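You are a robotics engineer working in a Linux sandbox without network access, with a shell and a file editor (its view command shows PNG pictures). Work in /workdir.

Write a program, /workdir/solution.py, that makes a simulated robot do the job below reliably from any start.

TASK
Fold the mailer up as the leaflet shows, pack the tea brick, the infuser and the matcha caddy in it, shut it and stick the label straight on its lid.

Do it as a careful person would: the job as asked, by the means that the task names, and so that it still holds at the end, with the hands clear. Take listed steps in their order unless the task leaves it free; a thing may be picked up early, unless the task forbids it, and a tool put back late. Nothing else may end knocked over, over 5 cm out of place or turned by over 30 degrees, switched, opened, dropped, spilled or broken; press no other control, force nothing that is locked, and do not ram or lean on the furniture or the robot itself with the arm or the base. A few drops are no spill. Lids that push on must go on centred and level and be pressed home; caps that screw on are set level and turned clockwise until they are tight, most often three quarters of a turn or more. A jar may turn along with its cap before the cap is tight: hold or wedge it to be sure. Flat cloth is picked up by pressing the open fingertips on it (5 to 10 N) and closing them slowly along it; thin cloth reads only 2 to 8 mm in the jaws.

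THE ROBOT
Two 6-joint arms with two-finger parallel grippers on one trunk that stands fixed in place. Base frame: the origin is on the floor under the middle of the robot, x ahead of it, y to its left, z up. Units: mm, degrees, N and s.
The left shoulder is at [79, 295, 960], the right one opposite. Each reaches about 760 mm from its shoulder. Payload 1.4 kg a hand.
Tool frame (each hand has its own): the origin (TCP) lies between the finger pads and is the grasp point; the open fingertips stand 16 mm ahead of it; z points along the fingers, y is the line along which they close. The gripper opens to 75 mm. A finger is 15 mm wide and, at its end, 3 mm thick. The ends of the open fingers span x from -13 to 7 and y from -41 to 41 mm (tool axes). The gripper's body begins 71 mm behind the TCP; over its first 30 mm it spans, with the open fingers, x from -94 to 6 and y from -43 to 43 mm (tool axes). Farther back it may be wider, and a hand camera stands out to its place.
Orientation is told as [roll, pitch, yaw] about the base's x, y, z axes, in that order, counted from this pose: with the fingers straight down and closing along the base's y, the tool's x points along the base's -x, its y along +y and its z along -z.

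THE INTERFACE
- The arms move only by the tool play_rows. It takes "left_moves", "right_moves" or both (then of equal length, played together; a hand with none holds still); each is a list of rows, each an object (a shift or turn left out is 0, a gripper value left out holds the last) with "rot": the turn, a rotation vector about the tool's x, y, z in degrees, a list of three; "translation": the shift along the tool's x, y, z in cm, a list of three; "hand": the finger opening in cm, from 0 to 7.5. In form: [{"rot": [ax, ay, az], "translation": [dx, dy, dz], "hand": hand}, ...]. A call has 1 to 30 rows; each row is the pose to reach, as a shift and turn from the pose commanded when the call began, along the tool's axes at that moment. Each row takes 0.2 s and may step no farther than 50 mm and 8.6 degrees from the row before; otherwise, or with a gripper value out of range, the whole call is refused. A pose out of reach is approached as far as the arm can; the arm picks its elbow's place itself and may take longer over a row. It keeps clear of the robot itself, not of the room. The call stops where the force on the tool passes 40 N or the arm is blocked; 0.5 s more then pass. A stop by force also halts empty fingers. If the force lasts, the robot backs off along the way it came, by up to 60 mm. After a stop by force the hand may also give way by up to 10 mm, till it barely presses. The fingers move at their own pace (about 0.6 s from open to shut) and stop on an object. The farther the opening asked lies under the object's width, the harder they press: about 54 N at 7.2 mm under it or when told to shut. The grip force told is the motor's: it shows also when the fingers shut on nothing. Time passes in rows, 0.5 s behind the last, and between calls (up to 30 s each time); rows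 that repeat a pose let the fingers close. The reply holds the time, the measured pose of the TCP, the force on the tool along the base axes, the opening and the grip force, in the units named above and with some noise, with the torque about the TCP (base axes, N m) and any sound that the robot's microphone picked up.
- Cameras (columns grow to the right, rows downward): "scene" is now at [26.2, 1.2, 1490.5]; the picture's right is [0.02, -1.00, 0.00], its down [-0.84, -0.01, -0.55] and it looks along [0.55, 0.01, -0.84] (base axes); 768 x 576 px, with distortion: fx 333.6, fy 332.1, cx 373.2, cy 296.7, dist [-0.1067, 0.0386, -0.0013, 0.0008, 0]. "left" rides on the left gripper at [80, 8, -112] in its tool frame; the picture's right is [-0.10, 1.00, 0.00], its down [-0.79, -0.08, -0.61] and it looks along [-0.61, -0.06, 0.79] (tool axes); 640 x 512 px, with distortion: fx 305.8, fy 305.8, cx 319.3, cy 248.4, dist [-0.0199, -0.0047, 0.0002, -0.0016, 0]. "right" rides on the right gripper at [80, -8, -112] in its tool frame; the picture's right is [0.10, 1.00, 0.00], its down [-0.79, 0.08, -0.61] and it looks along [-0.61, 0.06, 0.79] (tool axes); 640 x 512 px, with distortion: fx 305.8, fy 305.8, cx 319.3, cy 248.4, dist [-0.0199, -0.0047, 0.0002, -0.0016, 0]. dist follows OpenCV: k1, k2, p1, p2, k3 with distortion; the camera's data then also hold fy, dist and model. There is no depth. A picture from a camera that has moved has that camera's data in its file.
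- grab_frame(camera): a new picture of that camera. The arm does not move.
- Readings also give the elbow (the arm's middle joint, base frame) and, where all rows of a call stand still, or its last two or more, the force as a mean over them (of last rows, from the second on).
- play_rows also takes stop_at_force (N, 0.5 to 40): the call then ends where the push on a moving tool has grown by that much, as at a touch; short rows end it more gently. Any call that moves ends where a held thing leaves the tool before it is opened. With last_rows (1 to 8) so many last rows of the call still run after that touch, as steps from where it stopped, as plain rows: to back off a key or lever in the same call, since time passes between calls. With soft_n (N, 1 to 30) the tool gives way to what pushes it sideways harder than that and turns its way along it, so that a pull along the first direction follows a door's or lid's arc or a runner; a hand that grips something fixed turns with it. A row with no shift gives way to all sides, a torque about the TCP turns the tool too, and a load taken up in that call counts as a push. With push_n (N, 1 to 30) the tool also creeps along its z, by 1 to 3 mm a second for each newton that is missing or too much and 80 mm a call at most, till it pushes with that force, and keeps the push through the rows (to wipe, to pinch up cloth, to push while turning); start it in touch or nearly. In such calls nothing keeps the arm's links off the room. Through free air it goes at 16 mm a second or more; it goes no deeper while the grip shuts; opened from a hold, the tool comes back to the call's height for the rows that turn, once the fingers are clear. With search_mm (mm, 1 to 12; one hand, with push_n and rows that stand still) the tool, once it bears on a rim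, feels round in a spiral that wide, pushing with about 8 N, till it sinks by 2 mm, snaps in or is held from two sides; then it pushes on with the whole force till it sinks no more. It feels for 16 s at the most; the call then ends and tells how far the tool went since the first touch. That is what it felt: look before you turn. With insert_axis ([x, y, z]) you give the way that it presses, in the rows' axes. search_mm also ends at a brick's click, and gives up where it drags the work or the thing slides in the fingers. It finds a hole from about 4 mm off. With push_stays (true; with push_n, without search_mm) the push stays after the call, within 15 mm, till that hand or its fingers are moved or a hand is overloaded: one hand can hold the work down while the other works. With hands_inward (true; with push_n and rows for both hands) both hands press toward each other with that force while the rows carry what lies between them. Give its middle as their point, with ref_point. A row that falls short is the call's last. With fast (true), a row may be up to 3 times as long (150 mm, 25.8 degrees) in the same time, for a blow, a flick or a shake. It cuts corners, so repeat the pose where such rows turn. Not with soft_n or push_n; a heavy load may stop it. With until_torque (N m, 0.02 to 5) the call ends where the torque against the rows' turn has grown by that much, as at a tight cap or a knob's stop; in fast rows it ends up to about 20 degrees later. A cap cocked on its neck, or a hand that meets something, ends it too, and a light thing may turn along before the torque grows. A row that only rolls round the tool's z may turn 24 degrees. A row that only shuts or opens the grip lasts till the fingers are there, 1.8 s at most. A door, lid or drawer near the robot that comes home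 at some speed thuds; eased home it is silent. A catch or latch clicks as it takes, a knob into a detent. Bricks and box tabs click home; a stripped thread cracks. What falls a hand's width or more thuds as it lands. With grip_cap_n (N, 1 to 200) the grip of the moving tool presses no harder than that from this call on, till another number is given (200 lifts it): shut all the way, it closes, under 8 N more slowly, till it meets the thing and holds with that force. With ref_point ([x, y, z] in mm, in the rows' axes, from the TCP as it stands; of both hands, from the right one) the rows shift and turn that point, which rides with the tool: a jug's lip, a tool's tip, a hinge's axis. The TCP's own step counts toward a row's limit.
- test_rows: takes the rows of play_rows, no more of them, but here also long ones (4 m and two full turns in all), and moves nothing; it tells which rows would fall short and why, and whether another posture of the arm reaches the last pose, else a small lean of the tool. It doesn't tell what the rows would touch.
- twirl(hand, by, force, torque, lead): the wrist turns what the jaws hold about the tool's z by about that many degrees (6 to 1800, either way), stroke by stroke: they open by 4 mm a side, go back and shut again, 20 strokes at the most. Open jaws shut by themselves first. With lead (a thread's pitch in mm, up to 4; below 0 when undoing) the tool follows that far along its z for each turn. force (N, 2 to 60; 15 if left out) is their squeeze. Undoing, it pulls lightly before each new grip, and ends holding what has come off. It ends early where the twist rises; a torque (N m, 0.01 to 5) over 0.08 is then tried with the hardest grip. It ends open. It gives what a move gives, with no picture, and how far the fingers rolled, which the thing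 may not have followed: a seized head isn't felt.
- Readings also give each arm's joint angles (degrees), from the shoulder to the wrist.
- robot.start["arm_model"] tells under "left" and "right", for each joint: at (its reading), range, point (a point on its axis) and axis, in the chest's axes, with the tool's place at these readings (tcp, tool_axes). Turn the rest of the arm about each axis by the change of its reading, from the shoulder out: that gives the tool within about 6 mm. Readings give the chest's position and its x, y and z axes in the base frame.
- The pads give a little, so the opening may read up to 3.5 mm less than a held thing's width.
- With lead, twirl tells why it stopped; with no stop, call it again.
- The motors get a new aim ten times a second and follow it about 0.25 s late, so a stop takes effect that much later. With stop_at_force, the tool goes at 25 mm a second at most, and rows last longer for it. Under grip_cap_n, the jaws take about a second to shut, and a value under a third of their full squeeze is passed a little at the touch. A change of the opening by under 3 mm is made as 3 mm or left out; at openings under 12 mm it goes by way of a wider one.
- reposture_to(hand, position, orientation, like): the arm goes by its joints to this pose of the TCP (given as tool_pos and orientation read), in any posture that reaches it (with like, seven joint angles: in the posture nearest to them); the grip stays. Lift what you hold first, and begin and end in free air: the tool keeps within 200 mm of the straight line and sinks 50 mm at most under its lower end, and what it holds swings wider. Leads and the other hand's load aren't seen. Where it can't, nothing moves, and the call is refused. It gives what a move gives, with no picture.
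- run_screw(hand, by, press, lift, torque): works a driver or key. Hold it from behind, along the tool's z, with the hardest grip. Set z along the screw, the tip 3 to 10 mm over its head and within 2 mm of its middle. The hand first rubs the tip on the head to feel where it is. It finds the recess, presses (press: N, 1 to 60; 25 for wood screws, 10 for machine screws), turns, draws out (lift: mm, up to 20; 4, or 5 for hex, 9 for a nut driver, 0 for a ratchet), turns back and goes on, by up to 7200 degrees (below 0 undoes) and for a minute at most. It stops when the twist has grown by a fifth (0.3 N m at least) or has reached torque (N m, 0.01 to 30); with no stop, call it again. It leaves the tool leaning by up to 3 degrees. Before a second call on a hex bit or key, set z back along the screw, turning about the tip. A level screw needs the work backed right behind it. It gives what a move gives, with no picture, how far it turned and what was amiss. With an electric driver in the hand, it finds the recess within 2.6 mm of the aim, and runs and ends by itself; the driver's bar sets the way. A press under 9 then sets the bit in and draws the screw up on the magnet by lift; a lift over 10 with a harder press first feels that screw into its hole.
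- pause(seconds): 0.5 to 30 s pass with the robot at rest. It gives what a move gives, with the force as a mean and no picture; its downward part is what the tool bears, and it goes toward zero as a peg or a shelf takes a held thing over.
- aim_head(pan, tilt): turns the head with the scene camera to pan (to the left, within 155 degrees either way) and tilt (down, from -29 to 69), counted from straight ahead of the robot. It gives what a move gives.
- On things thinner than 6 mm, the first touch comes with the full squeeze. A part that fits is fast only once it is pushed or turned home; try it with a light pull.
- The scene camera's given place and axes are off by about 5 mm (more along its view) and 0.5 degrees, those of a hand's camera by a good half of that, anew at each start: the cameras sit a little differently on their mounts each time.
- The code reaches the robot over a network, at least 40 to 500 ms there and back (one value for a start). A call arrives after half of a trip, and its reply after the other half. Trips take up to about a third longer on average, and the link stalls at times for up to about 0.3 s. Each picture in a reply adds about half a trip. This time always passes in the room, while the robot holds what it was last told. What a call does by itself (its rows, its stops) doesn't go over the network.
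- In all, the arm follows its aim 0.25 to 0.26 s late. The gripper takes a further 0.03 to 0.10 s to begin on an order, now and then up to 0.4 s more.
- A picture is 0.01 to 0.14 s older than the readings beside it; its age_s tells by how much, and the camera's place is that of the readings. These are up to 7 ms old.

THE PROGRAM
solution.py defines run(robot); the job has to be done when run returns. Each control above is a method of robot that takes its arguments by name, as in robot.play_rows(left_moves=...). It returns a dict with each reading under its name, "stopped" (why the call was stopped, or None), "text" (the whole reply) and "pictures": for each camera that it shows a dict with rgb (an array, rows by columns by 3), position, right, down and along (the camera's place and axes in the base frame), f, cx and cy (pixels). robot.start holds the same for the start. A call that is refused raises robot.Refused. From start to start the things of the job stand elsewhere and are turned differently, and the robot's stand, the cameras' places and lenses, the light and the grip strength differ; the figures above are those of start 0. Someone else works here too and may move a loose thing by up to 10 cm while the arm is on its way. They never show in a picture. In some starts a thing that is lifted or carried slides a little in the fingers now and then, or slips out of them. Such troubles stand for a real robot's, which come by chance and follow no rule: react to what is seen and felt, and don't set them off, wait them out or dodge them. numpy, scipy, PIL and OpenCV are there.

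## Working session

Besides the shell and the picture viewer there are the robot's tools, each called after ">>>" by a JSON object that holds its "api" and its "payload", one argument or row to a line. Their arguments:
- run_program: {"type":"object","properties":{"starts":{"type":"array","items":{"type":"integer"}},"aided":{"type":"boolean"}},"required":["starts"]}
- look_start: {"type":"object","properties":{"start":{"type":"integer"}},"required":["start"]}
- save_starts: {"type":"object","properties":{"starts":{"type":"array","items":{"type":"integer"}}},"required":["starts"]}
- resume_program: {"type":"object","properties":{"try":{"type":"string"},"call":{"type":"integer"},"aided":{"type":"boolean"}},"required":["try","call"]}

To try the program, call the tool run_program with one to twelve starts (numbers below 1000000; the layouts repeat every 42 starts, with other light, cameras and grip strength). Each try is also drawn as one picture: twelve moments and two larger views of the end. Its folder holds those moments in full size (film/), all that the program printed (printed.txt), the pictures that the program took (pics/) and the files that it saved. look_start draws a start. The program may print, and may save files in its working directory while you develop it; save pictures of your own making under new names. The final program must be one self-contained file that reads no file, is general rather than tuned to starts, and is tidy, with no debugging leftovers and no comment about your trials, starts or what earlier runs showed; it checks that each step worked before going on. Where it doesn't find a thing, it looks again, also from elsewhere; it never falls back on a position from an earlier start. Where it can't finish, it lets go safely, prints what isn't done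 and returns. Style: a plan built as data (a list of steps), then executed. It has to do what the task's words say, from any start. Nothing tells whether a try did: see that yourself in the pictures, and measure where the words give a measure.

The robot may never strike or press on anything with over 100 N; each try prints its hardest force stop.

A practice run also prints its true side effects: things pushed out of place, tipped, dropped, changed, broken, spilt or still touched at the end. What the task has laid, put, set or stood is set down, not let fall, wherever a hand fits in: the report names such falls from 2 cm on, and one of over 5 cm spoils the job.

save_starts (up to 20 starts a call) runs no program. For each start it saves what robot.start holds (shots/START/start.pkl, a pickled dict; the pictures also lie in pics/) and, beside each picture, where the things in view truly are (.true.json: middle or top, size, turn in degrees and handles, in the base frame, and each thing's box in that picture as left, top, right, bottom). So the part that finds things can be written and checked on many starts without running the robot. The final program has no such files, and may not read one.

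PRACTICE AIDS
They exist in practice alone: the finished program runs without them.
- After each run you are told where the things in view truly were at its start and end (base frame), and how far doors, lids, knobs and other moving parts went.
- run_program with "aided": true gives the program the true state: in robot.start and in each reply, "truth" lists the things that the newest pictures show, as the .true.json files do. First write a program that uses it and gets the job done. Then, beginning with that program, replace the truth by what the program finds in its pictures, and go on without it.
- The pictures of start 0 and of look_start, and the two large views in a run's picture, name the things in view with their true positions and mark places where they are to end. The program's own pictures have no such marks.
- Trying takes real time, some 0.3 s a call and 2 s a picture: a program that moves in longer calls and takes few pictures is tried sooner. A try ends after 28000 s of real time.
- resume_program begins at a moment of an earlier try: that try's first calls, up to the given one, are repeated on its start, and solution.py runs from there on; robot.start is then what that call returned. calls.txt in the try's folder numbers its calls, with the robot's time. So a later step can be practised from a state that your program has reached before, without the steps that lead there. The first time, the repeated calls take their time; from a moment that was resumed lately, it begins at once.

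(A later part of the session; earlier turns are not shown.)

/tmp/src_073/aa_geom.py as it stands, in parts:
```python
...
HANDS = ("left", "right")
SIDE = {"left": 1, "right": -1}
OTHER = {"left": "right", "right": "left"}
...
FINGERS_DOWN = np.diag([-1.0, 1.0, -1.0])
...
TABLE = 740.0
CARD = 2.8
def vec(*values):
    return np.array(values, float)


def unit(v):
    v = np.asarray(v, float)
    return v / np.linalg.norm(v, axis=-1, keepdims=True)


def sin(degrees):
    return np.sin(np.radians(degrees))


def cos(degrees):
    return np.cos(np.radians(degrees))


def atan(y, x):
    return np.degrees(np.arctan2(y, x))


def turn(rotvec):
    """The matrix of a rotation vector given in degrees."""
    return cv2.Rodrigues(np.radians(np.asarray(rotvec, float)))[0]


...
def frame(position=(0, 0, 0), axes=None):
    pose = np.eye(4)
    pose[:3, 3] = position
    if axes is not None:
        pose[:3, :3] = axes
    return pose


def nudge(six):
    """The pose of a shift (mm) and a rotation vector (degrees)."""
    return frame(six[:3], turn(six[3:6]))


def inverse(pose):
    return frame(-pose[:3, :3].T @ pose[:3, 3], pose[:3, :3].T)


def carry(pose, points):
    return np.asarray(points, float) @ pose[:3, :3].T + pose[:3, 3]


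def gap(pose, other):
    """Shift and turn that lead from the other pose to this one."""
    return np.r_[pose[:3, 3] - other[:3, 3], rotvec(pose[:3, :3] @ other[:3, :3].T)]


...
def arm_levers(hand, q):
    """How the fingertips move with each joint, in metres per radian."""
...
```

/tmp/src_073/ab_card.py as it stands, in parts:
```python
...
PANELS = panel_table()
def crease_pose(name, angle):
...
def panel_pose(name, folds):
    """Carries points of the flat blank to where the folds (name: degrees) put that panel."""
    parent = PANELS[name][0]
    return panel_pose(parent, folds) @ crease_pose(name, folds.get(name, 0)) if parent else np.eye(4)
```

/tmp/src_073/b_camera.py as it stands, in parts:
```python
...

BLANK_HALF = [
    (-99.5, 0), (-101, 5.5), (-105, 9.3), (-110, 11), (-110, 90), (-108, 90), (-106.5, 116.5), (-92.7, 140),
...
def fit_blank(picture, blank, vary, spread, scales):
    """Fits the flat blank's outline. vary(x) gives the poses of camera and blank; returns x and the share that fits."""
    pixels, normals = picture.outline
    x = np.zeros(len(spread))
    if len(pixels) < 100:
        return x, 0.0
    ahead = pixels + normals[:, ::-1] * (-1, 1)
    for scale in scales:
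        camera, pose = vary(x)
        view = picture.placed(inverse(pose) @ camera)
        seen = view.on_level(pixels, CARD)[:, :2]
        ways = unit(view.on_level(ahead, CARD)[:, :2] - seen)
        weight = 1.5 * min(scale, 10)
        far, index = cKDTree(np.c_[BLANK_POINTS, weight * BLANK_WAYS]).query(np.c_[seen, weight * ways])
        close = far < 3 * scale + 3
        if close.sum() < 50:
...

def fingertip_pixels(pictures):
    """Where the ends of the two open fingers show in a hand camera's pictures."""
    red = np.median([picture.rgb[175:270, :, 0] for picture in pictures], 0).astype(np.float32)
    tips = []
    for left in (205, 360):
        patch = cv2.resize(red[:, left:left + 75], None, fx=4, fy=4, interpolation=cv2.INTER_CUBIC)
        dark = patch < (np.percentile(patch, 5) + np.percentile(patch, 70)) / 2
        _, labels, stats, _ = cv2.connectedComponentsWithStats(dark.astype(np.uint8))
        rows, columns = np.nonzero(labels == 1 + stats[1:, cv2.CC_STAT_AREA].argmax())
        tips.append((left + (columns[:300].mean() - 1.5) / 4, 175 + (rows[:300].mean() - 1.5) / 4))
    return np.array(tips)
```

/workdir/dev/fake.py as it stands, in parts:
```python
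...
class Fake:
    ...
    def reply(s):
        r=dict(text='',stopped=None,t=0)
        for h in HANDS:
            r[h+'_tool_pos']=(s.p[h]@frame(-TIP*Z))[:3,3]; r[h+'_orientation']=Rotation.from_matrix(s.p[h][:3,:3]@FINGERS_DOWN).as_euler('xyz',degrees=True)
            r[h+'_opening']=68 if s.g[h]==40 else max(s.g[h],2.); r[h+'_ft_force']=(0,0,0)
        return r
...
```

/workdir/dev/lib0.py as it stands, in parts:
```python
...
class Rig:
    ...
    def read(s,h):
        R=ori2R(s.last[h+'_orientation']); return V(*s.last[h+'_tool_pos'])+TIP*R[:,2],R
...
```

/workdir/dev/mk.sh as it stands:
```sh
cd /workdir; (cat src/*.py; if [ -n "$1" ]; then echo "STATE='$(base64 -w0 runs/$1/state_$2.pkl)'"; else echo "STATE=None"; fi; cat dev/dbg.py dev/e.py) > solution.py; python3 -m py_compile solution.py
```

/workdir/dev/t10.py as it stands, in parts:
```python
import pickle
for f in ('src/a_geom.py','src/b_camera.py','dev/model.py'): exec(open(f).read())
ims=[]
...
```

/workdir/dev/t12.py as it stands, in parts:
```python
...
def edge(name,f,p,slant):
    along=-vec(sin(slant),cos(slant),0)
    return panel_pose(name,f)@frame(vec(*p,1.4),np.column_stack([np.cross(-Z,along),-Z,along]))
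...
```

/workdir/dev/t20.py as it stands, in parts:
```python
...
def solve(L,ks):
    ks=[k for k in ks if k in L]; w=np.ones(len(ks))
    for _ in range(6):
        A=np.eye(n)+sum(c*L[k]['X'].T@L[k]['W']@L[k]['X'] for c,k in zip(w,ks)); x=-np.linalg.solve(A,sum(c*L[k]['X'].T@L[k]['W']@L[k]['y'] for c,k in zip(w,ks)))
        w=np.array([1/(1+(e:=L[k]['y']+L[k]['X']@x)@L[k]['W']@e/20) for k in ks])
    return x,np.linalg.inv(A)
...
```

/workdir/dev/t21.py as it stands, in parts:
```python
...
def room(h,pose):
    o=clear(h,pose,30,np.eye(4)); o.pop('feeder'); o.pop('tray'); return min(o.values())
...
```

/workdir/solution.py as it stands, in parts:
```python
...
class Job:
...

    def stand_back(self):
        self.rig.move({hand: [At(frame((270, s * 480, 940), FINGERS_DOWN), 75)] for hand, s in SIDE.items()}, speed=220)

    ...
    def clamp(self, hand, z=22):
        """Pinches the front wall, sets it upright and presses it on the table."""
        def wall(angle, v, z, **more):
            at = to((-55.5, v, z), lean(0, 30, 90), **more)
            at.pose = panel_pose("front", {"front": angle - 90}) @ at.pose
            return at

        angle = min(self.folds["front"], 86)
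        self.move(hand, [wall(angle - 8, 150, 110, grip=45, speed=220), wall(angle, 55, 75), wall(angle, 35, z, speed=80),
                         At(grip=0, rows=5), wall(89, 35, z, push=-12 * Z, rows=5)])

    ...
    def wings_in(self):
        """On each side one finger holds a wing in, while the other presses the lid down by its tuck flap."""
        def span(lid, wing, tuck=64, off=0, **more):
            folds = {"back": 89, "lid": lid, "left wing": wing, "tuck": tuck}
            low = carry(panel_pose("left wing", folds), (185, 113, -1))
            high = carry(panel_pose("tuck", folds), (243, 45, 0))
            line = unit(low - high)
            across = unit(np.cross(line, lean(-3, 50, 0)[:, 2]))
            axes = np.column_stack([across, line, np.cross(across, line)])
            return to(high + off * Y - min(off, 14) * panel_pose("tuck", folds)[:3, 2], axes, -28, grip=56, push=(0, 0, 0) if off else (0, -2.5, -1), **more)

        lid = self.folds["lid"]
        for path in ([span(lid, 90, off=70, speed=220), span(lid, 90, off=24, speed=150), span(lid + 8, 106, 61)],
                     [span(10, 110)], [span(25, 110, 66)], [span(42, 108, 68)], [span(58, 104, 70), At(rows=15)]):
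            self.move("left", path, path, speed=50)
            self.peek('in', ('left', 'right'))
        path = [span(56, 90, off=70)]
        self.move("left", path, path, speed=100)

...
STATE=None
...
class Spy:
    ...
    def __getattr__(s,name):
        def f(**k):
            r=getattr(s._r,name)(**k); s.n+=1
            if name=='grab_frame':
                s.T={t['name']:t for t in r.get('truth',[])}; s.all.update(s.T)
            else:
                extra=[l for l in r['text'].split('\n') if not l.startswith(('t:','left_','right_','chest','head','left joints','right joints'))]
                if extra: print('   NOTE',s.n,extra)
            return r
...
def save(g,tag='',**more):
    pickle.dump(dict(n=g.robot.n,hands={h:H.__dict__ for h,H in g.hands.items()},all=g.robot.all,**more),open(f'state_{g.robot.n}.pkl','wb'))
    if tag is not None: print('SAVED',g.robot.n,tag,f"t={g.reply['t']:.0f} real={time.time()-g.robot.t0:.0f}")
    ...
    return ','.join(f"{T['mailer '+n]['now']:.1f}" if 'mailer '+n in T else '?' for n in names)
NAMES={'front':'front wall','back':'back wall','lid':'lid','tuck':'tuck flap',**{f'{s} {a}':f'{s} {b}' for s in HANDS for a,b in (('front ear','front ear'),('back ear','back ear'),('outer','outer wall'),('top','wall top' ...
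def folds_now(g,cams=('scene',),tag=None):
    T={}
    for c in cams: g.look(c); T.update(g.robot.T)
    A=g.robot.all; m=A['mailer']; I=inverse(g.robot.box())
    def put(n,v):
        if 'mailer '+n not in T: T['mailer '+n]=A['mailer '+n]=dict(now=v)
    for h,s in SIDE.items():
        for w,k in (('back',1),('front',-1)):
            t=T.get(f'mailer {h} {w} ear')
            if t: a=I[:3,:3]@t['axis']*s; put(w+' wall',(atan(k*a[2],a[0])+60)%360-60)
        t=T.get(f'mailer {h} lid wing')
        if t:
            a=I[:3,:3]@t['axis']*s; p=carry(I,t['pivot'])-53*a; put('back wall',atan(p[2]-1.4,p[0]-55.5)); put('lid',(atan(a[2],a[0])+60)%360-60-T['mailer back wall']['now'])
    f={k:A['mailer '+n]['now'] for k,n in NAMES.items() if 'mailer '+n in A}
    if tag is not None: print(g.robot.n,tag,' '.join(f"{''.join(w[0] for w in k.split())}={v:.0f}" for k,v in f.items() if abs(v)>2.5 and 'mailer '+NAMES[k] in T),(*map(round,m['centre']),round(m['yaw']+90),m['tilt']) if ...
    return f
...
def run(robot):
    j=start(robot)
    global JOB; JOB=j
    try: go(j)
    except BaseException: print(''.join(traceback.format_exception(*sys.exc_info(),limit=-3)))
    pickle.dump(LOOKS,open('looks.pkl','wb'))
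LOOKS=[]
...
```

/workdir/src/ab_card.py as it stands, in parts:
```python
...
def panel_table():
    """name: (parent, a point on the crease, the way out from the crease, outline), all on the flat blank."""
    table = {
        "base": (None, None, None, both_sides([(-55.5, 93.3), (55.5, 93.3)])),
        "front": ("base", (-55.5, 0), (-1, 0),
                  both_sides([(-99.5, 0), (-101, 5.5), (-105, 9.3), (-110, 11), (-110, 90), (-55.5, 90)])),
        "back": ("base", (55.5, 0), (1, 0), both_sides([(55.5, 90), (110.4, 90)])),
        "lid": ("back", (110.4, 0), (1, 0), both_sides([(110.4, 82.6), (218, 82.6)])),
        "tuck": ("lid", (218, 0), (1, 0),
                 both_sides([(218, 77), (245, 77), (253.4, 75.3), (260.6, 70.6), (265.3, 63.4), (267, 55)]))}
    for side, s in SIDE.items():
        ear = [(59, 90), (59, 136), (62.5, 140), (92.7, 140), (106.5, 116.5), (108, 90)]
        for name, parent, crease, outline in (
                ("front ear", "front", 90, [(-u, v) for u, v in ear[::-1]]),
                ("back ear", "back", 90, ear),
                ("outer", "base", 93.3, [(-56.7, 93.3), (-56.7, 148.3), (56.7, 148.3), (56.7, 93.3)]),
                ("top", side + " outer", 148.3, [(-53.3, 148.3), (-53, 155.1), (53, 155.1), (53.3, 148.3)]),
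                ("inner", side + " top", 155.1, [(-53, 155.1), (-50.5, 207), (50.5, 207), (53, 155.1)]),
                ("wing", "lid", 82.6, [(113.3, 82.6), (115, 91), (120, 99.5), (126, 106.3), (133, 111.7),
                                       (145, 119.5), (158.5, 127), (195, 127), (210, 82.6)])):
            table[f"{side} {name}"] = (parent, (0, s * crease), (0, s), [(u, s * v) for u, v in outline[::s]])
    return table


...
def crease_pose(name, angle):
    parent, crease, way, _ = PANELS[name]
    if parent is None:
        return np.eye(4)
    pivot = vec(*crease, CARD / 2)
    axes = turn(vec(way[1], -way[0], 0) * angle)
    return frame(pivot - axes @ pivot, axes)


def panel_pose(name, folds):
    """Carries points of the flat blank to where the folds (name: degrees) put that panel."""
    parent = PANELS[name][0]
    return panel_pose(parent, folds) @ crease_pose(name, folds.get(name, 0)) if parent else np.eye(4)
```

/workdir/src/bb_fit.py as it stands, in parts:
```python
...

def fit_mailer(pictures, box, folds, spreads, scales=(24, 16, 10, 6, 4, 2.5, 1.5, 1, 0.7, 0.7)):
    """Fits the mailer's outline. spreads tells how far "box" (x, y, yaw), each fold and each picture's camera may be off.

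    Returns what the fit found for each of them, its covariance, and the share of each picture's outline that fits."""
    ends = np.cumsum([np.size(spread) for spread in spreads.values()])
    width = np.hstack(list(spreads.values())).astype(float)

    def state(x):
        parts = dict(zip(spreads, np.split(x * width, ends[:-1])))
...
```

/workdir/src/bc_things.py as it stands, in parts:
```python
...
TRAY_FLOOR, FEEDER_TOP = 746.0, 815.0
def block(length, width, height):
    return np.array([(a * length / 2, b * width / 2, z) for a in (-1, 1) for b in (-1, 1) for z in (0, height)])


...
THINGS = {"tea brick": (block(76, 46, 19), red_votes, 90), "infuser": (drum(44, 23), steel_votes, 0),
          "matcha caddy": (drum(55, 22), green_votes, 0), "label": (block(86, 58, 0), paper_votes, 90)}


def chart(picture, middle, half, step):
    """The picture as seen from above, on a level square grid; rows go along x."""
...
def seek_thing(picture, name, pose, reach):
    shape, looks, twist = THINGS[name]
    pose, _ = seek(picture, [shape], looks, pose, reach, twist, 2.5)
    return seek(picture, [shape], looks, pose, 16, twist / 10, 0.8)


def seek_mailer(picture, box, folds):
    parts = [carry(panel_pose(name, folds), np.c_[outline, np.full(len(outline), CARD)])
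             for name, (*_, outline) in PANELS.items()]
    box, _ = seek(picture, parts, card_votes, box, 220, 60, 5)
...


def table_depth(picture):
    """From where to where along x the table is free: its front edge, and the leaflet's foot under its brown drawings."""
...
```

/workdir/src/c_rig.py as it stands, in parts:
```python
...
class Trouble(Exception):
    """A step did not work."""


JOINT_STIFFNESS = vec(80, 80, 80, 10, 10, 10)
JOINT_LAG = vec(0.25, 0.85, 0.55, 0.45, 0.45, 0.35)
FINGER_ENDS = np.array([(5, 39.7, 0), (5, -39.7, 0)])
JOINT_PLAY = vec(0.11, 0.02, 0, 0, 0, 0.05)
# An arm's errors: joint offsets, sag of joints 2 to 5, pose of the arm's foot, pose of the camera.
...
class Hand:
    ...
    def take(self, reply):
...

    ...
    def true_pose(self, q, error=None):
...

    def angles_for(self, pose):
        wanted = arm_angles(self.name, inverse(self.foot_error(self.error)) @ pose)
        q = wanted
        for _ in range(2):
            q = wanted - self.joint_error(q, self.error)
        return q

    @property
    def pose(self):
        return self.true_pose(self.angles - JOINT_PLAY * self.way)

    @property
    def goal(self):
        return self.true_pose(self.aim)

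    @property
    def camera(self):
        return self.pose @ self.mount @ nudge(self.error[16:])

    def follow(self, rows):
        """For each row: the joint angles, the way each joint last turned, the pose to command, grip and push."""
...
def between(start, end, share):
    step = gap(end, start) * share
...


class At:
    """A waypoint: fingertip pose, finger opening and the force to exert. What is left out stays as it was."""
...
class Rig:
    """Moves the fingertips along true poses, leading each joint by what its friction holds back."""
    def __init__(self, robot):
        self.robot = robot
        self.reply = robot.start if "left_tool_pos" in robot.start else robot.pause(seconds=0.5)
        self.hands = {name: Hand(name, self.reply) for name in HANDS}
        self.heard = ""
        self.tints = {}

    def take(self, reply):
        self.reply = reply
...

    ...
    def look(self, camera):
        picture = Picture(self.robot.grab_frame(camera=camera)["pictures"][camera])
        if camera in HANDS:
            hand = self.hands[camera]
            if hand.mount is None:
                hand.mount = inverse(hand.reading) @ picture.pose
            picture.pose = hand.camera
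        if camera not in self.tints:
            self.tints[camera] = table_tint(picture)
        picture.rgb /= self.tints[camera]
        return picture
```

```bash
cd /workdir; python3 - <<'E'
import re
s=open('src/b_camera.py').read()
s=s[:s.index("BLANK_HALF")]+s[s.index("def fingertip_pixels"):]
open('src/b_camera.py','w').write(s)
s=open('src/ab_card.py').read()
s=s.replace('"base": (None, None, None,','"base": (None, (-55.5, 0), (1, 0),').replace('''    parent, crease, way, _ = PANELS[name]
    if parent is None:
        return np.eye(4)
''','''    _, crease, way, _ = PANELS[name]
''').replace('''    parent = PANELS[name][0]
    return panel_pose(parent, folds) @ crease_pose(name, folds.get(name, 0)) if parent else np.eye(4)''','''    return panel_pose(PANELS[name][0], folds) @ crease_pose(name, folds.get(name, 0)) if name else np.eye(4)''')
open('src/ab_card.py','w').write(s)
s=open('src/c_rig.py').read()
s=s.replace('''        self.tints = {}
''','''        self.tints = {}
        self.head_error = np.eye(4)
''').replace('''            picture.pose = hand.camera
''','''            picture.pose = hand.camera
        else:
            picture.pose = picture.pose @ self.head_error
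''').replace('''    """A step did not work."""
''','''    """A step did not work."""


def require(condition, complaint):
    if not condition:
        raise Trouble(complaint)
''')
open('src/c_rig.py','w').write(s)
s=open('src/aa_geom.py').read()
s=s.replace('''def nudge(six):''','''def on_table(x, y, yaw):
    return frame((x, y, TABLE), turn(Z * yaw))


def nudge(six):''')
open('src/aa_geom.py','w').write(s)
s=open('src/e_job.py').read()
s=re.sub(r" *(self\.peek|self\.note|tab)\(.*\n","",s)
open('/tmp/old_job.py','w').write(s)
E
cat > src/e_job.py <<'E'


# ---------------------------------------------------------------- what the robot knows, and its basic moves

MIRRORS = {"left": np.eye(4), "right": np.diag([1.0, -1.0, 1.0, 1.0])}


def lean(back, out, spin):
    """Axes of the left hand: it leans toward the lid and to the left; spin turns its camera from the front to the left."""
    return turn((-out, back, 0)) @ turn(-Z * spin) @ FINGERS_DOWN


def to(point, axes, finger=0, **more):
    """A waypoint in the mailer's frame; the tip of a finger that far along the closing line goes to the point."""
    return At(frame(point, axes) @ frame((-2, -finger, 0)), **more)


class Job:
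    """Paths are written for the left hand in the mailer's frame; the right hand takes their mirror image."""

    def __init__(self, rig):
        self.rig = rig
        self.hands = rig.hands
        self.box = on_table(400, 0, 0)
        self.folds = {}
        self.locked = set()
        self.places = {}
        self.room = {}

    def placed(self, hand, at, base=None):
        base = (self.box if base is None else base) @ MIRRORS[hand]
        at = copy.copy(at)
        if at.pose is not None:
            at.pose = base @ at.pose @ MIRRORS[hand]
        if at.push is not None:
            at.push = base[:3, :3] @ at.push
        return at

    def move(self, hand, path, other=None, base=None, **options):
        paths = {hand: path, OTHER[hand]: other} if other else {hand: path}
        self.rig.move({name: [self.placed(name, at, base) for at in some] for name, some in paths.items()}, **options)

    def local(self, hand, pose):
        return MIRRORS[hand] @ inverse(self.box) @ pose @ MIRRORS[hand]

    def shifted(self, hand, shift, **more):
        return At(frame(shift) @ self.local(hand, self.hands[hand].goal), **more)

    def braced(self, hand, path, **options):
        """The other hand, which holds the mailer down, takes up the level part of the push."""
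        down = self.hands[OTHER[hand]].push * Z
        self.move(hand, path, [At() if at.push is None else At(push=down + at.push * (-0.7, 0.7, 0)) for at in path], **options)

    def steer(self, hand, path):
        """Pushes along a path, learning from each lag what force the card takes."""
        arm, extra, last = self.hands[hand], np.zeros(3), path[0].push
        for at in path:
            extra, last = Rotation.align_vectors([at.push], [last])[0].apply(extra), at.push
            for _ in range(3):
                self.braced(hand, [At(at.pose, at.grip, at.push + extra)], speed=50)
                lag, levers = gap(arm.goal, arm.pose)[:3], arm_levers(hand, arm.angles)
                more = 0.7 * np.linalg.solve(1000 * levers / JOINT_STIFFNESS @ levers.T + np.eye(3), lag)
                extra += more @ (self.box @ MIRRORS[hand])[:3, :3] / max(1, np.linalg.norm(more) / 2.5)
                if np.linalg.norm(lag) < 6:
                    break

    def bear(self, hand, way, travel):
        """Pushes harder and harder till the fingers have gone that far, then lets the crease settle."""
        arm, way = self.hands[hand], self.placed(hand, At(push=way)).push
        start = arm.pose
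        for _ in range(12):
            self.rig.move({hand: [At(push=arm.push + 2 * way)]})
            if gap(arm.pose, start)[:3] @ way > travel or np.linalg.norm(arm.force) > 31:
                break
        self.rig.move({hand: [At(push=arm.push - 4 * way), At(rows=22)]})

    def hold(self, hand, point, axes, force):
        self.move(hand, [to((point[0] - 45, max(point[1], 170), 110), axes, grip=0, speed=220),
                         to((point[0] - 12, point[1] + 15, 70), axes), to((*point, 12), axes),
                         to((*point, CARD), axes, speed=25), At(push=-force * Z)])

    def let_go(self, hand):
        self.move(hand, [At(push=0, rows=4), self.shifted(hand, (-12, 15, 70)), self.shifted(hand, (-45, 100, 110))])

    def stand_back(self):
        self.rig.move({hand: [At(frame((270, s * 480, 940), FINGERS_DOWN), 75)] for hand, s in SIDE.items()}, speed=220)

    def between_things(self, y, left, right):
        """The y nearest to the wished one that leaves so much room to the goods and to the feeder."""
        low, high = self.room["right"] + right, self.room["left"] - left
        return np.clip(y, low, high) if low < high else (2 * low + high) / 3

    def sight(self, expected=(), cameras=("scene", *HANDS)):
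        """Measures where the mailer lies and how far its creases are folded, starting from the expected angles."""
        self.folds.update(expected)
        pictures = [self.rig.look(camera) for camera in cameras]
        spreads = {"box": (15, 15, 6), **{name: 12 for name in self.folds if name not in self.locked}}
        spreads.update({picture: (1, 1, 1, 0.25, 0.25, 0.25) for picture in pictures})
        found, _, shares = fit_mailer(pictures, self.box, self.folds, spreads)
        require(np.mean(shares) > 0.5, "the mailer does not look as it should")
        self.box, self.folds = found["box"], {name: found[name] for name in self.folds}

    def inspect(self, expected=()):
        """Looks at the mailer from both sides; if it is not where it was, looks for it."""
        watch = [to((-10, 200, 125), lean(-8, 35, 70), grip=75), At()]
        for again in (True, False):
            self.move("left", watch, watch, on_table(410, np.clip(self.box[1, 3], -120, 160), 0), speed=220)
            with contextlib.suppress(Trouble if again else ()):
                return self.sight(expected)
            self.stand_back()
            self.box, _ = seek_mailer(self.rig.look("scene"), on_table(400, 0, 0), self.folds)
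E
cat > src/f_fold.py <<'E'


# ---------------------------------------------------------------- getting ready

VIEWS = [((-20, 290, 150), (-25, 10, 20)), ((-10, 60, 110), (0, 10, 45)), ((-10, 0, 60), (-25, -10, 30)),
         ((20, 90, 55), (-48, 24, -12)), ((60, 100, 110), (0, 55, 0)), ((-80, 34, 55), (-35, 35, 90)),
         ((-10, 65, 88), (0, 50, 90)), ((0, 200, 130), (-5, 30, 90))]


def survey(job):
    """Finds the flat blank and the things around it with the head's camera."""
    job.stand_back()
    job.rig.take(job.rig.robot.aim_head(pan=0, tilt=58))
    for hand in HANDS:
        job.rig.look(hand)
    scene = job.rig.look("scene")
    job.box, score = seek_mailer(scene, on_table(400, 0, 0), {})
    require(score > 0.7, "no flat mailer is in sight")
    found, _, _ = fit_mailer([scene], job.box, {}, {"box": (10, 10, 3), scene: (5, 5, 8, 0.5, 0.5, 0.5)})
    job.rig.head_error = job.rig.head_error @ inverse(scene.pose) @ found[scene]
    job.box, scene.pose = found["box"], found[scene]
    for name in THINGS:
        job.places[name], score = seek_thing(scene, name, frame(HAUNTS[name]), 230)
        require(score > 0.3, f"the {name} is not in sight")
    job.room = dict(zip(("front", "rear"), table_depth(scene)), left=min(job.places[name][1, 3] for name in GOODS),
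                    right=carry(job.places["label"], FEEDER)[:, 1].max())


def drag(job, target):
    """Both hands press on the card and slide it."""
    spot = vec(82, 108, CARD) if job.box[0, 3] < 385 and not job.folds else vec(0, 115, CARD)
    paths = {}
    for hand, s in SIDE.items():
        points = [carry(between(job.box, target, share), spot * (1, s, 1)) for share in (0, 0.5, 1)]
        start, *stops = (frame(point, lean(min((320 - point[0]) / 6, -3), s * 25, s * 45)) for point in points)
        push = 4.5 * unit(points[2] - points[0] + 1e-6) - 8 * Z
        paths[hand] = [At(frame(100 * Z) @ start, 0, speed=220), At(frame(15 * Z) @ start, speed=120), At(start, speed=30),
                       At(push=-8 * Z), *(At(stop, push=push, rows=4) for stop in stops), At(rows=2), At(push=0, rows=6),
                       At(frame(100 * Z) @ stops[1], speed=150)]
    job.rig.move(paths, speed=60)
    job.stand_back()
    job.box, _ = seek_mailer(job.rig.look("scene"), target, job.folds)
    job.sight(cameras=["scene"])


def bring_blank(job):
    """Slides the blank to where both hands can work on it."""
    x = np.clip(job.room["front"] + 122, 418, 438)
    target = on_table(x if job.folds else min(x, job.room["rear"] - 275), job.between_things(-25, 290, 240), 20)
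    for _ in range(4):
        if (np.abs(gap(job.box, target)) < (9, 16, 1, 1, 1, 4.5)).all():
            return
        drag(job, target)
    raise Trouble("the blank does not come along")


def calibrate(job, hand):
    """Looks at the blank from several postures to learn where the fingertips truly are."""
    arm, views, sightings = job.hands[hand], [], []
    for point, axes in VIEWS:
        job.move(hand, [to(point, lean(*axes), grip=75), At()], base=on_table(415, np.clip(job.box[1, 3], -60, 70), 0), speed=220)
        views.append((arm.angles - JOINT_PLAY * arm.way, job.rig.look(hand)))
    before = job.box
    job.stand_back()
    job.sight(cameras=["scene"])
    require(np.linalg.norm(gap(job.box, before)) < 2, "the blank has moved meanwhile")
    tips = fingertip_pixels([picture for _, picture in views])
    for angles, picture in views:
        picture.pose = arm.camera_at(angles)
        found, unsure, shares = fit_mailer([picture], job.box, {}, {picture: (20, 20, 20, 6, 6, 6)})
        if shares[0] > 0.55:
            sightings.append((angles, found[picture], unsure[picture]))
            misfits = arm.calibrate(sightings, picture, tips)
    require(len(sightings) > 5 and np.median(misfits) < 5, "the views of the blank do not agree")


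# ---------------------------------------------------------------- folding up the front and back walls


def prise_front(job):
    """One finger presses on the base while the other, squeezing against the front wall's edge, is rolled upward."""
    def rolled(angle, opening, **more):
        return to((-40, 30, CARD), turn(Y * (angle - 1.5)) @ lean(0, 20, 90), opening / 2, **more)

    job.inspect({"front": 5})
    arm, start = job.hands["left"], rolled(0, 75, speed=20)
    job.move("left", [At(frame(70 * Z) @ start.pose, 75, speed=220), At(frame(10 * Z) @ start.pose), start, At(push=-17 * Z)])
    job.move("left", [At(push=-Z * np.clip(45 - np.linalg.norm(arm.force), 11, 25), rows=2)])
    job.move("left", [rolled(0, 69, grip=40, rows=6), rolled(3, 69, rows=3)], grip_cap_n=10)
    job.move("left", [rolled(22, arm.opening - 2, rows=10), rolled(38, arm.opening - 8, rows=6), At(rows=20)], grip_cap_n=14)
    job.move("left", [At(grip=75, rows=3)], grip_cap_n=200)
    job.let_go("left")
    job.inspect({"front": 15})
    require(job.folds["front"] > 10, "the front wall has not come up")


def lift_lid(job):
    """Pressing the bent front wall flat rocks the lid's end off the table, so that a wing can be taken."""
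    def wing(back, bend, out=0, tilt=0, **more):
        return by_edge(panel_pose("left wing", {"base": tilt, "back": back, "left wing": bend}), (172, 100), 10, out, **more)

    axes, front = lean(-18, 15, 90), job.folds["front"]
    job.hold("right", (-88, 50), axes, 10)
    job.sight({"base": front - 8, "front": front - 8}, ["scene", "left"])
    at = wing(0, 25, tilt=max(job.folds.pop("base"), 8)).pose
    job.move("left", [At(frame((-10, 50, 30)) @ at, 50, speed=220), At(frame((-5, 45, 3)) @ at), At(at, speed=60), At(grip=0, rows=6)])
    require(job.hands["left"].opening > 0.5, "the lid's wing is not in the fingers")
    job.move("right", [At(push=0, rows=3), to((-88, 50, 35), axes), to((-35, 55, 35), axes),
                       to((-35, 55, CARD), axes, speed=40), At(push=-16 * Z)])
    job.move("left", [wing(25, 22), wing(50, 14), wing(75, 6), wing(100, 0), At(rows=10)], speed=80)
    job.move("left", [wing(75, 6), wing(55, 12), At(grip=50, rows=3), wing(55, 12, out=60)], speed=100)
    job.let_go("right")
    job.inspect({"front": front, "back": 42, "lid": 0, "left wing": 0})
    require(job.folds["back"] > 25, "the back wall has not come up")


def by_edge(panel, point, slant, out=0, **more):
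    """A waypoint with a finger on each face of a panel, reaching in from its left edge."""
    along = -vec(sin(slant), cos(slant), 0)
    return At(panel @ frame(vec(*point, CARD / 2) - out * along, np.column_stack([np.cross(-Z, along), -Z, along])), **more)


def crease_front(job):
    def arc(angle, radius, back, force, **more):
        return to((-55.5 - radius * cos(angle), 34, 1.4 + radius * sin(angle)), lean(back, 30 + angle / 14, 90), -17.5,
                  push=force * vec(sin(angle + 10), 0, cos(angle + 10)), **more)

    job.hold("right", (32, 32), lean(-3, 30, 90), 21)
    job.move("left", [arc(40, 90, -30, 0, grip=35, speed=220), arc(6, 66, -35, 0), arc(3, 56, -35, 0, speed=40), arc(6, 42, -35, 1, speed=40)])
    job.steer("left", [arc(angle, 43, -35, 5) for angle in (40, 65, 85, 105, 125, 140)])
    job.braced("left", [At(rows=20), arc(130, 44, -35, 1), arc(100, 44, -33, 0), arc(70, 50, -30, 0), arc(80, 110, -25, 0)], speed=100)
    job.let_go("right")
    job.inspect({"front": 75})
    require(job.folds["front"] > 55, "the front wall springs back")


def crease_back(job):
    def arc(angle, out, force, v=55, radius=125, **more):
        return to((55.5 + radius * cos(angle), v, radius * sin(angle)), lean(0, out, 0),
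                  push=force * vec(-sin(angle), 0, cos(angle)), **more)

    job.hold("right", (-12, 138), lean(-22, 30, 0), 18)
    job.move("left", [arc(25, 55, 0, v=170, grip=0), arc(25, 55, 0, v=100)])
    job.move("left", [arc(55, 57, 1, 75), arc(88, 55, 1), arc(112, 50, 1, radius=110), arc(130, 42, 2, radius=60),
                      arc(140, 35, 4, radius=38), At(rows=2)], speed=100)
    job.bear("left", vec(-0.45, 0, -0.9), 17)
    job.move("left", [arc(160, 35, 3, radius=45), arc(120, 50, 0, radius=70), arc(70, 55, 0, 75, 90), arc(65, 50, 0, v=170)])
    job.let_go("right")
    job.inspect({"back": 90})
    require(job.folds["back"] > 85.5, "the back wall springs back")
E
cat > src/z_plan.py <<'E'


# ---------------------------------------------------------------- the plan

GOODS = ["tea brick", "infuser", "matcha caddy"]
PLAN = [
    ("find the things", survey),
    ("slide the blank within reach", bring_blank),
    ("calibrate the left arm", calibrate, "left"),
    ("calibrate the right arm", calibrate, "right"),
    ("prise the front wall off the table", prise_front),
    ("lift the lid off the table", lift_lid),
    ("make room in front of the blank", bring_blank),
    ("fold the front wall up", crease_front),
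    ("fold the back wall up", crease_back),
]
E
python3 - <<'E'
s=open('/workdir/src/bc_things.py').read()
s=s.replace('''paper_votes, 90)}
''','''paper_votes, 90)}
HAUNTS = {name: (420, -320, FEEDER_TOP) if name == "label" else (460, 370, TRAY_FLOOR) for name in THINGS}
FEEDER = block(118, 120, TABLE - FEEDER_TOP) + 40 * X
''')
open('/workdir/src/bc_things.py','w').write(s)
s=open('/workdir/src/bb_fit.py').read()
s=s.replace(", spreads, scales=(24, 16, 10, 6, 4, 2.5, 1.5, 1, 0.7, 0.7)):",", spreads):").replace("for scale in scales:","for scale in (36, 24, 16, 10, 6, 4, 2.5, 1.5, 1, 0.7, 0.7, 0.5):")
open('/workdir/src/bb_fit.py','w').write(s)
s=open('/workdir/src/c_rig.py').read()
s=s.replace('''    @property
    def camera(self):
        return self.pose @ self.mount @ nudge(self.error[16:])
''','''    def camera_at(self, q):
        return self.true_pose(q) @ self.mount @ nudge(self.error[16:])
''').replace('''        return self.true_pose(self.angles - JOINT_PLAY * self.way)
''','''        return self.true_pose(self.settled)
''').replace('''    @property
    def pose(self):''','''    @property
    def settled(self):
        return self.angles - JOINT_PLAY * self.way

    @property
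    def pose(self):''').replace("picture.pose = hand.camera\n","picture.pose = hand.camera_at(hand.settled)\n")
open('/workdir/src/c_rig.py','w').write(s)
s=open('/workdir/src/f_fold.py').read()
s=s.replace("arm.angles - JOINT_PLAY * arm.way","arm.settled")
open('/workdir/src/f_fold.py','w').write(s)
E
cp dev/dbg.py dev/dbg_old.py; cat > dev/dbg.py <<'E'

import time,pickle,os,sys,traceback,base64
np.set_printoptions(precision=1,suppress=True,linewidth=170)
NAMES={'front':'front wall','back':'back wall','lid':'lid','tuck':'tuck flap',**{f'{s} {a}':f'{s} {b}' for s in HANDS for a,b in (('front ear','front ear'),('back ear','back ear'),('outer','outer wall'),('top','wall top'),('inner','inner wall'),('wing','lid wing'))}}
def N(v,d=0): return '('+','.join(f'{x:.{d}f}'.replace('-0','0') if round(x,d)==0 else f'{x:.{d}f}' for x in np.ravel(v))+')'
def xyw(b): return N([b[0,3],b[1,3],atan(b[1,0],b[0,0])])
def ab(k): return 'tilt' if k=='base' else ''.join(w[0] for w in k.split())
class Spy:
    def __init__(s,robot,n=0):
        s._r=robot; s.start=robot.start; s.Refused=robot.Refused; s.n=n; s.T={t['name']:t for t in robot.start.get('truth',[])}; s.t0=time.time(); s.all=dict(s.T); s.fresh={}
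    def __getattr__(s,name):
        def f(**k):
            try: r=getattr(s._r,name)(**k)
            except s.Refused as e: print('   REFUSED',name,str(e)[:200]); raise
            s.n+=1
            if name=='grab_frame':
                s.T={t['name']:t for t in r.get('truth',[])}; s.all.update(s.T); s.fresh.update(s.T); s.derive()
            else:
                s.fresh={}
                extra=[l[:150] for l in r['text'].split('\n') if not l.startswith(('t:','left_','right_','chest','head','left joints','right joints','stops so far'))]
                if extra: print('   NOTE',s.n,extra)
            return r
        return f
    def box(s):
        m=s.all['mailer']; return on_table(*m['centre'][:2],m['yaw']+90)
    def derive(s):
        if 'mailer' not in s.all: return
        T=s.fresh; I=inverse(s.box())
        def put(n,v):
            if 'axis' not in T.get('mailer '+n,{}): T['mailer '+n]=s.all['mailer '+n]=dict(now=v)
        for h,sg in SIDE.items():
            for w,k in (('back',1),('front',-1)):
                t=T.get(f'mailer {h} {w} ear')
                if t: a=I[:3,:3]@t['axis']*sg; put(w+' wall',(atan(k*a[2],a[0])+60)%360-60)
            t=T.get(f'mailer {h} lid wing')
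            if t:
                a=I[:3,:3]@t['axis']*sg; p=carry(I,t['pivot'])-53*a; put('back wall',atan(p[2]-1.4,p[0]-55.5)); put('lid',(atan(a[2],a[0])+60)%360-60-T['mailer back wall']['now'])
    def folds(s): return {k:s.fresh['mailer '+n]['now'] for k,n in NAMES.items() if 'mailer '+n in s.fresh}
LOOKS=[]; WATCH=[]; LAST={}
_look=Rig.look
def look(g,c):
    p=_look(g,c); H=g.hands.get(c)
    LOOKS.append(dict(n=g.robot.n,cam=c,pose=p.pose,tint=g.tints[c],hand=H and dict(H.__dict__),box=JOB.box,folds=dict(JOB.folds),locked=set(JOB.locked),T=dict(g.robot.fresh),all=dict(g.robot.all),by=where()))
    return p
Rig.look=look
def where():
    st=[x for x in traceback.extract_stack() if x.filename.endswith('solution.py')]; names=[x.name for x in st]
    return '>'.join(n for n in names[max([i for i,n in enumerate(names) if n in('step','go')],default=0)+1:] if n not in ('where','look','move','spy_move','peek','sight','spy_sight','<listcomp>'))
_fit=fit_mailer
def fit_mailer(*a,**k):
    r=_fit(*a,**k); LAST['fit']=r; return r
_sight=Job.sight
def spy_sight(j,*a,**k):
    try: return _sight(j,*a,**k)
    finally:
        f,u,sh=LAST['fit']; R=j.rig.robot; T=R.folds()
        print(f'  {R.n} sight',N(np.array(sh)*100),xyw(f['box']),'d'+N(gap(f['box'],R.box())[[0,1,5]]) if 'mailer' in R.fresh else '',
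              ' '.join(f"{ab(k)}={f[k]:.0f}"+(f"/{T[k]:.0f}" if k in T and abs(T[k]-f[k])>1.5 else '' if k in T else '?') for k in j.folds if k not in j.locked and k in f),
              ' '.join(f'!{ab(k)}={v:.0f}' for k,v in T.items() if abs(v-j.folds.get(k,0))>4 and (k not in j.folds or k in j.locked)))
Job.sight=spy_sight
def keep(j): 
    g=j.rig; pickle.dump(dict(n=g.robot.n,hands={h:H.__dict__ for h,H in g.hands.items()},all=g.robot.all,rig=dict(tints=g.tints,head_error=g.head_error),job={k:v for k,v in j.__dict__.items() if k not in('rig','hands')}),open(f'state_{g.robot.n}.pkl','wb'))
def peek(j,tag='',cams=('scene','left','right')):
    I=inverse(j.box); g=j.rig
    for c in cams: g.look(c)
    R=g.robot
    print('    ',R.n,tag,' '.join(f"{h[0]}{N((I@H.pose)[:3,3])}d{N(I[:3,:3]@gap(H.pose,H.goal)[:3])}F{N(I[:3,:3]@H.force)}g{H.opening}" for h,H in g.hands.items()),
       ' '.join(f'{ab(k)}={v:.0f}' for k,v in R.folds().items() if abs(v-(j.folds[k] if k in j.locked else 0))>3),'box'+N(gap(R.box(),j.box)[[0,1,5]]) if 'mailer' in R.fresh else ''); keep(j)
_move=Rig.move
def spy_move(g,paths,*a,**k):
    _move(g,paths,*a,**k); w=where()
    for key,cams in WATCH:
        if key in w and 'inspect' not in w and 'stand_back' not in w: peek(JOB,w.split('>')[-1],[c for c in cams if c!='hand']+(list(paths)[:1] if 'hand' in cams else [])); break
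Rig.move=spy_move
def step(j,title,action,*args):
    keep(j); print(f"[{j.rig.robot.n}] t={j.rig.reply['t']:.0f}",action.__name__,*args); action(j,*args)
def steps(j,a,b=None):
    for s in PLAN[a:b]: step(j,*s)
def run(robot):
    global JOB
    sys.stdout=open('log.txt','w',1); robot=Spy(robot); g=Rig(robot); JOB=j=Job(g)
    if STATE:
        S=pickle.loads(base64.b64decode(STATE)); robot.n+=S['n']; robot.all={**S['all'],**robot.T}
        for h in HANDS: g.hands[h].__dict__.update(S['hands'][h])
        g.__dict__.update(S['rig']); j.__dict__.update(S['job']); g.take(g.reply)
    try: go(j); keep(j); print(f"[{robot.n}] t={g.reply['t']:.0f} END")
    except Trouble as e: print('TROUBLE',robot.n,e,[(x.name,x.lineno) for x in traceback.extract_tb(e.__traceback__)][4:7])
    except BaseException: print(''.join(traceback.format_exception(*sys.exc_info(),limit=-3)))
    pickle.dump(LOOKS,open('looks.pkl','wb'))
E
cat > dev/e.py <<'E'
def go(j): steps(j,0)
E
sed -i 's/M=np.eye(4) if h==.left. else MIRROR/M=MIRRORS[h]/' dev/model.py; sh dev/mk.sh
```

```text
(no output)
```

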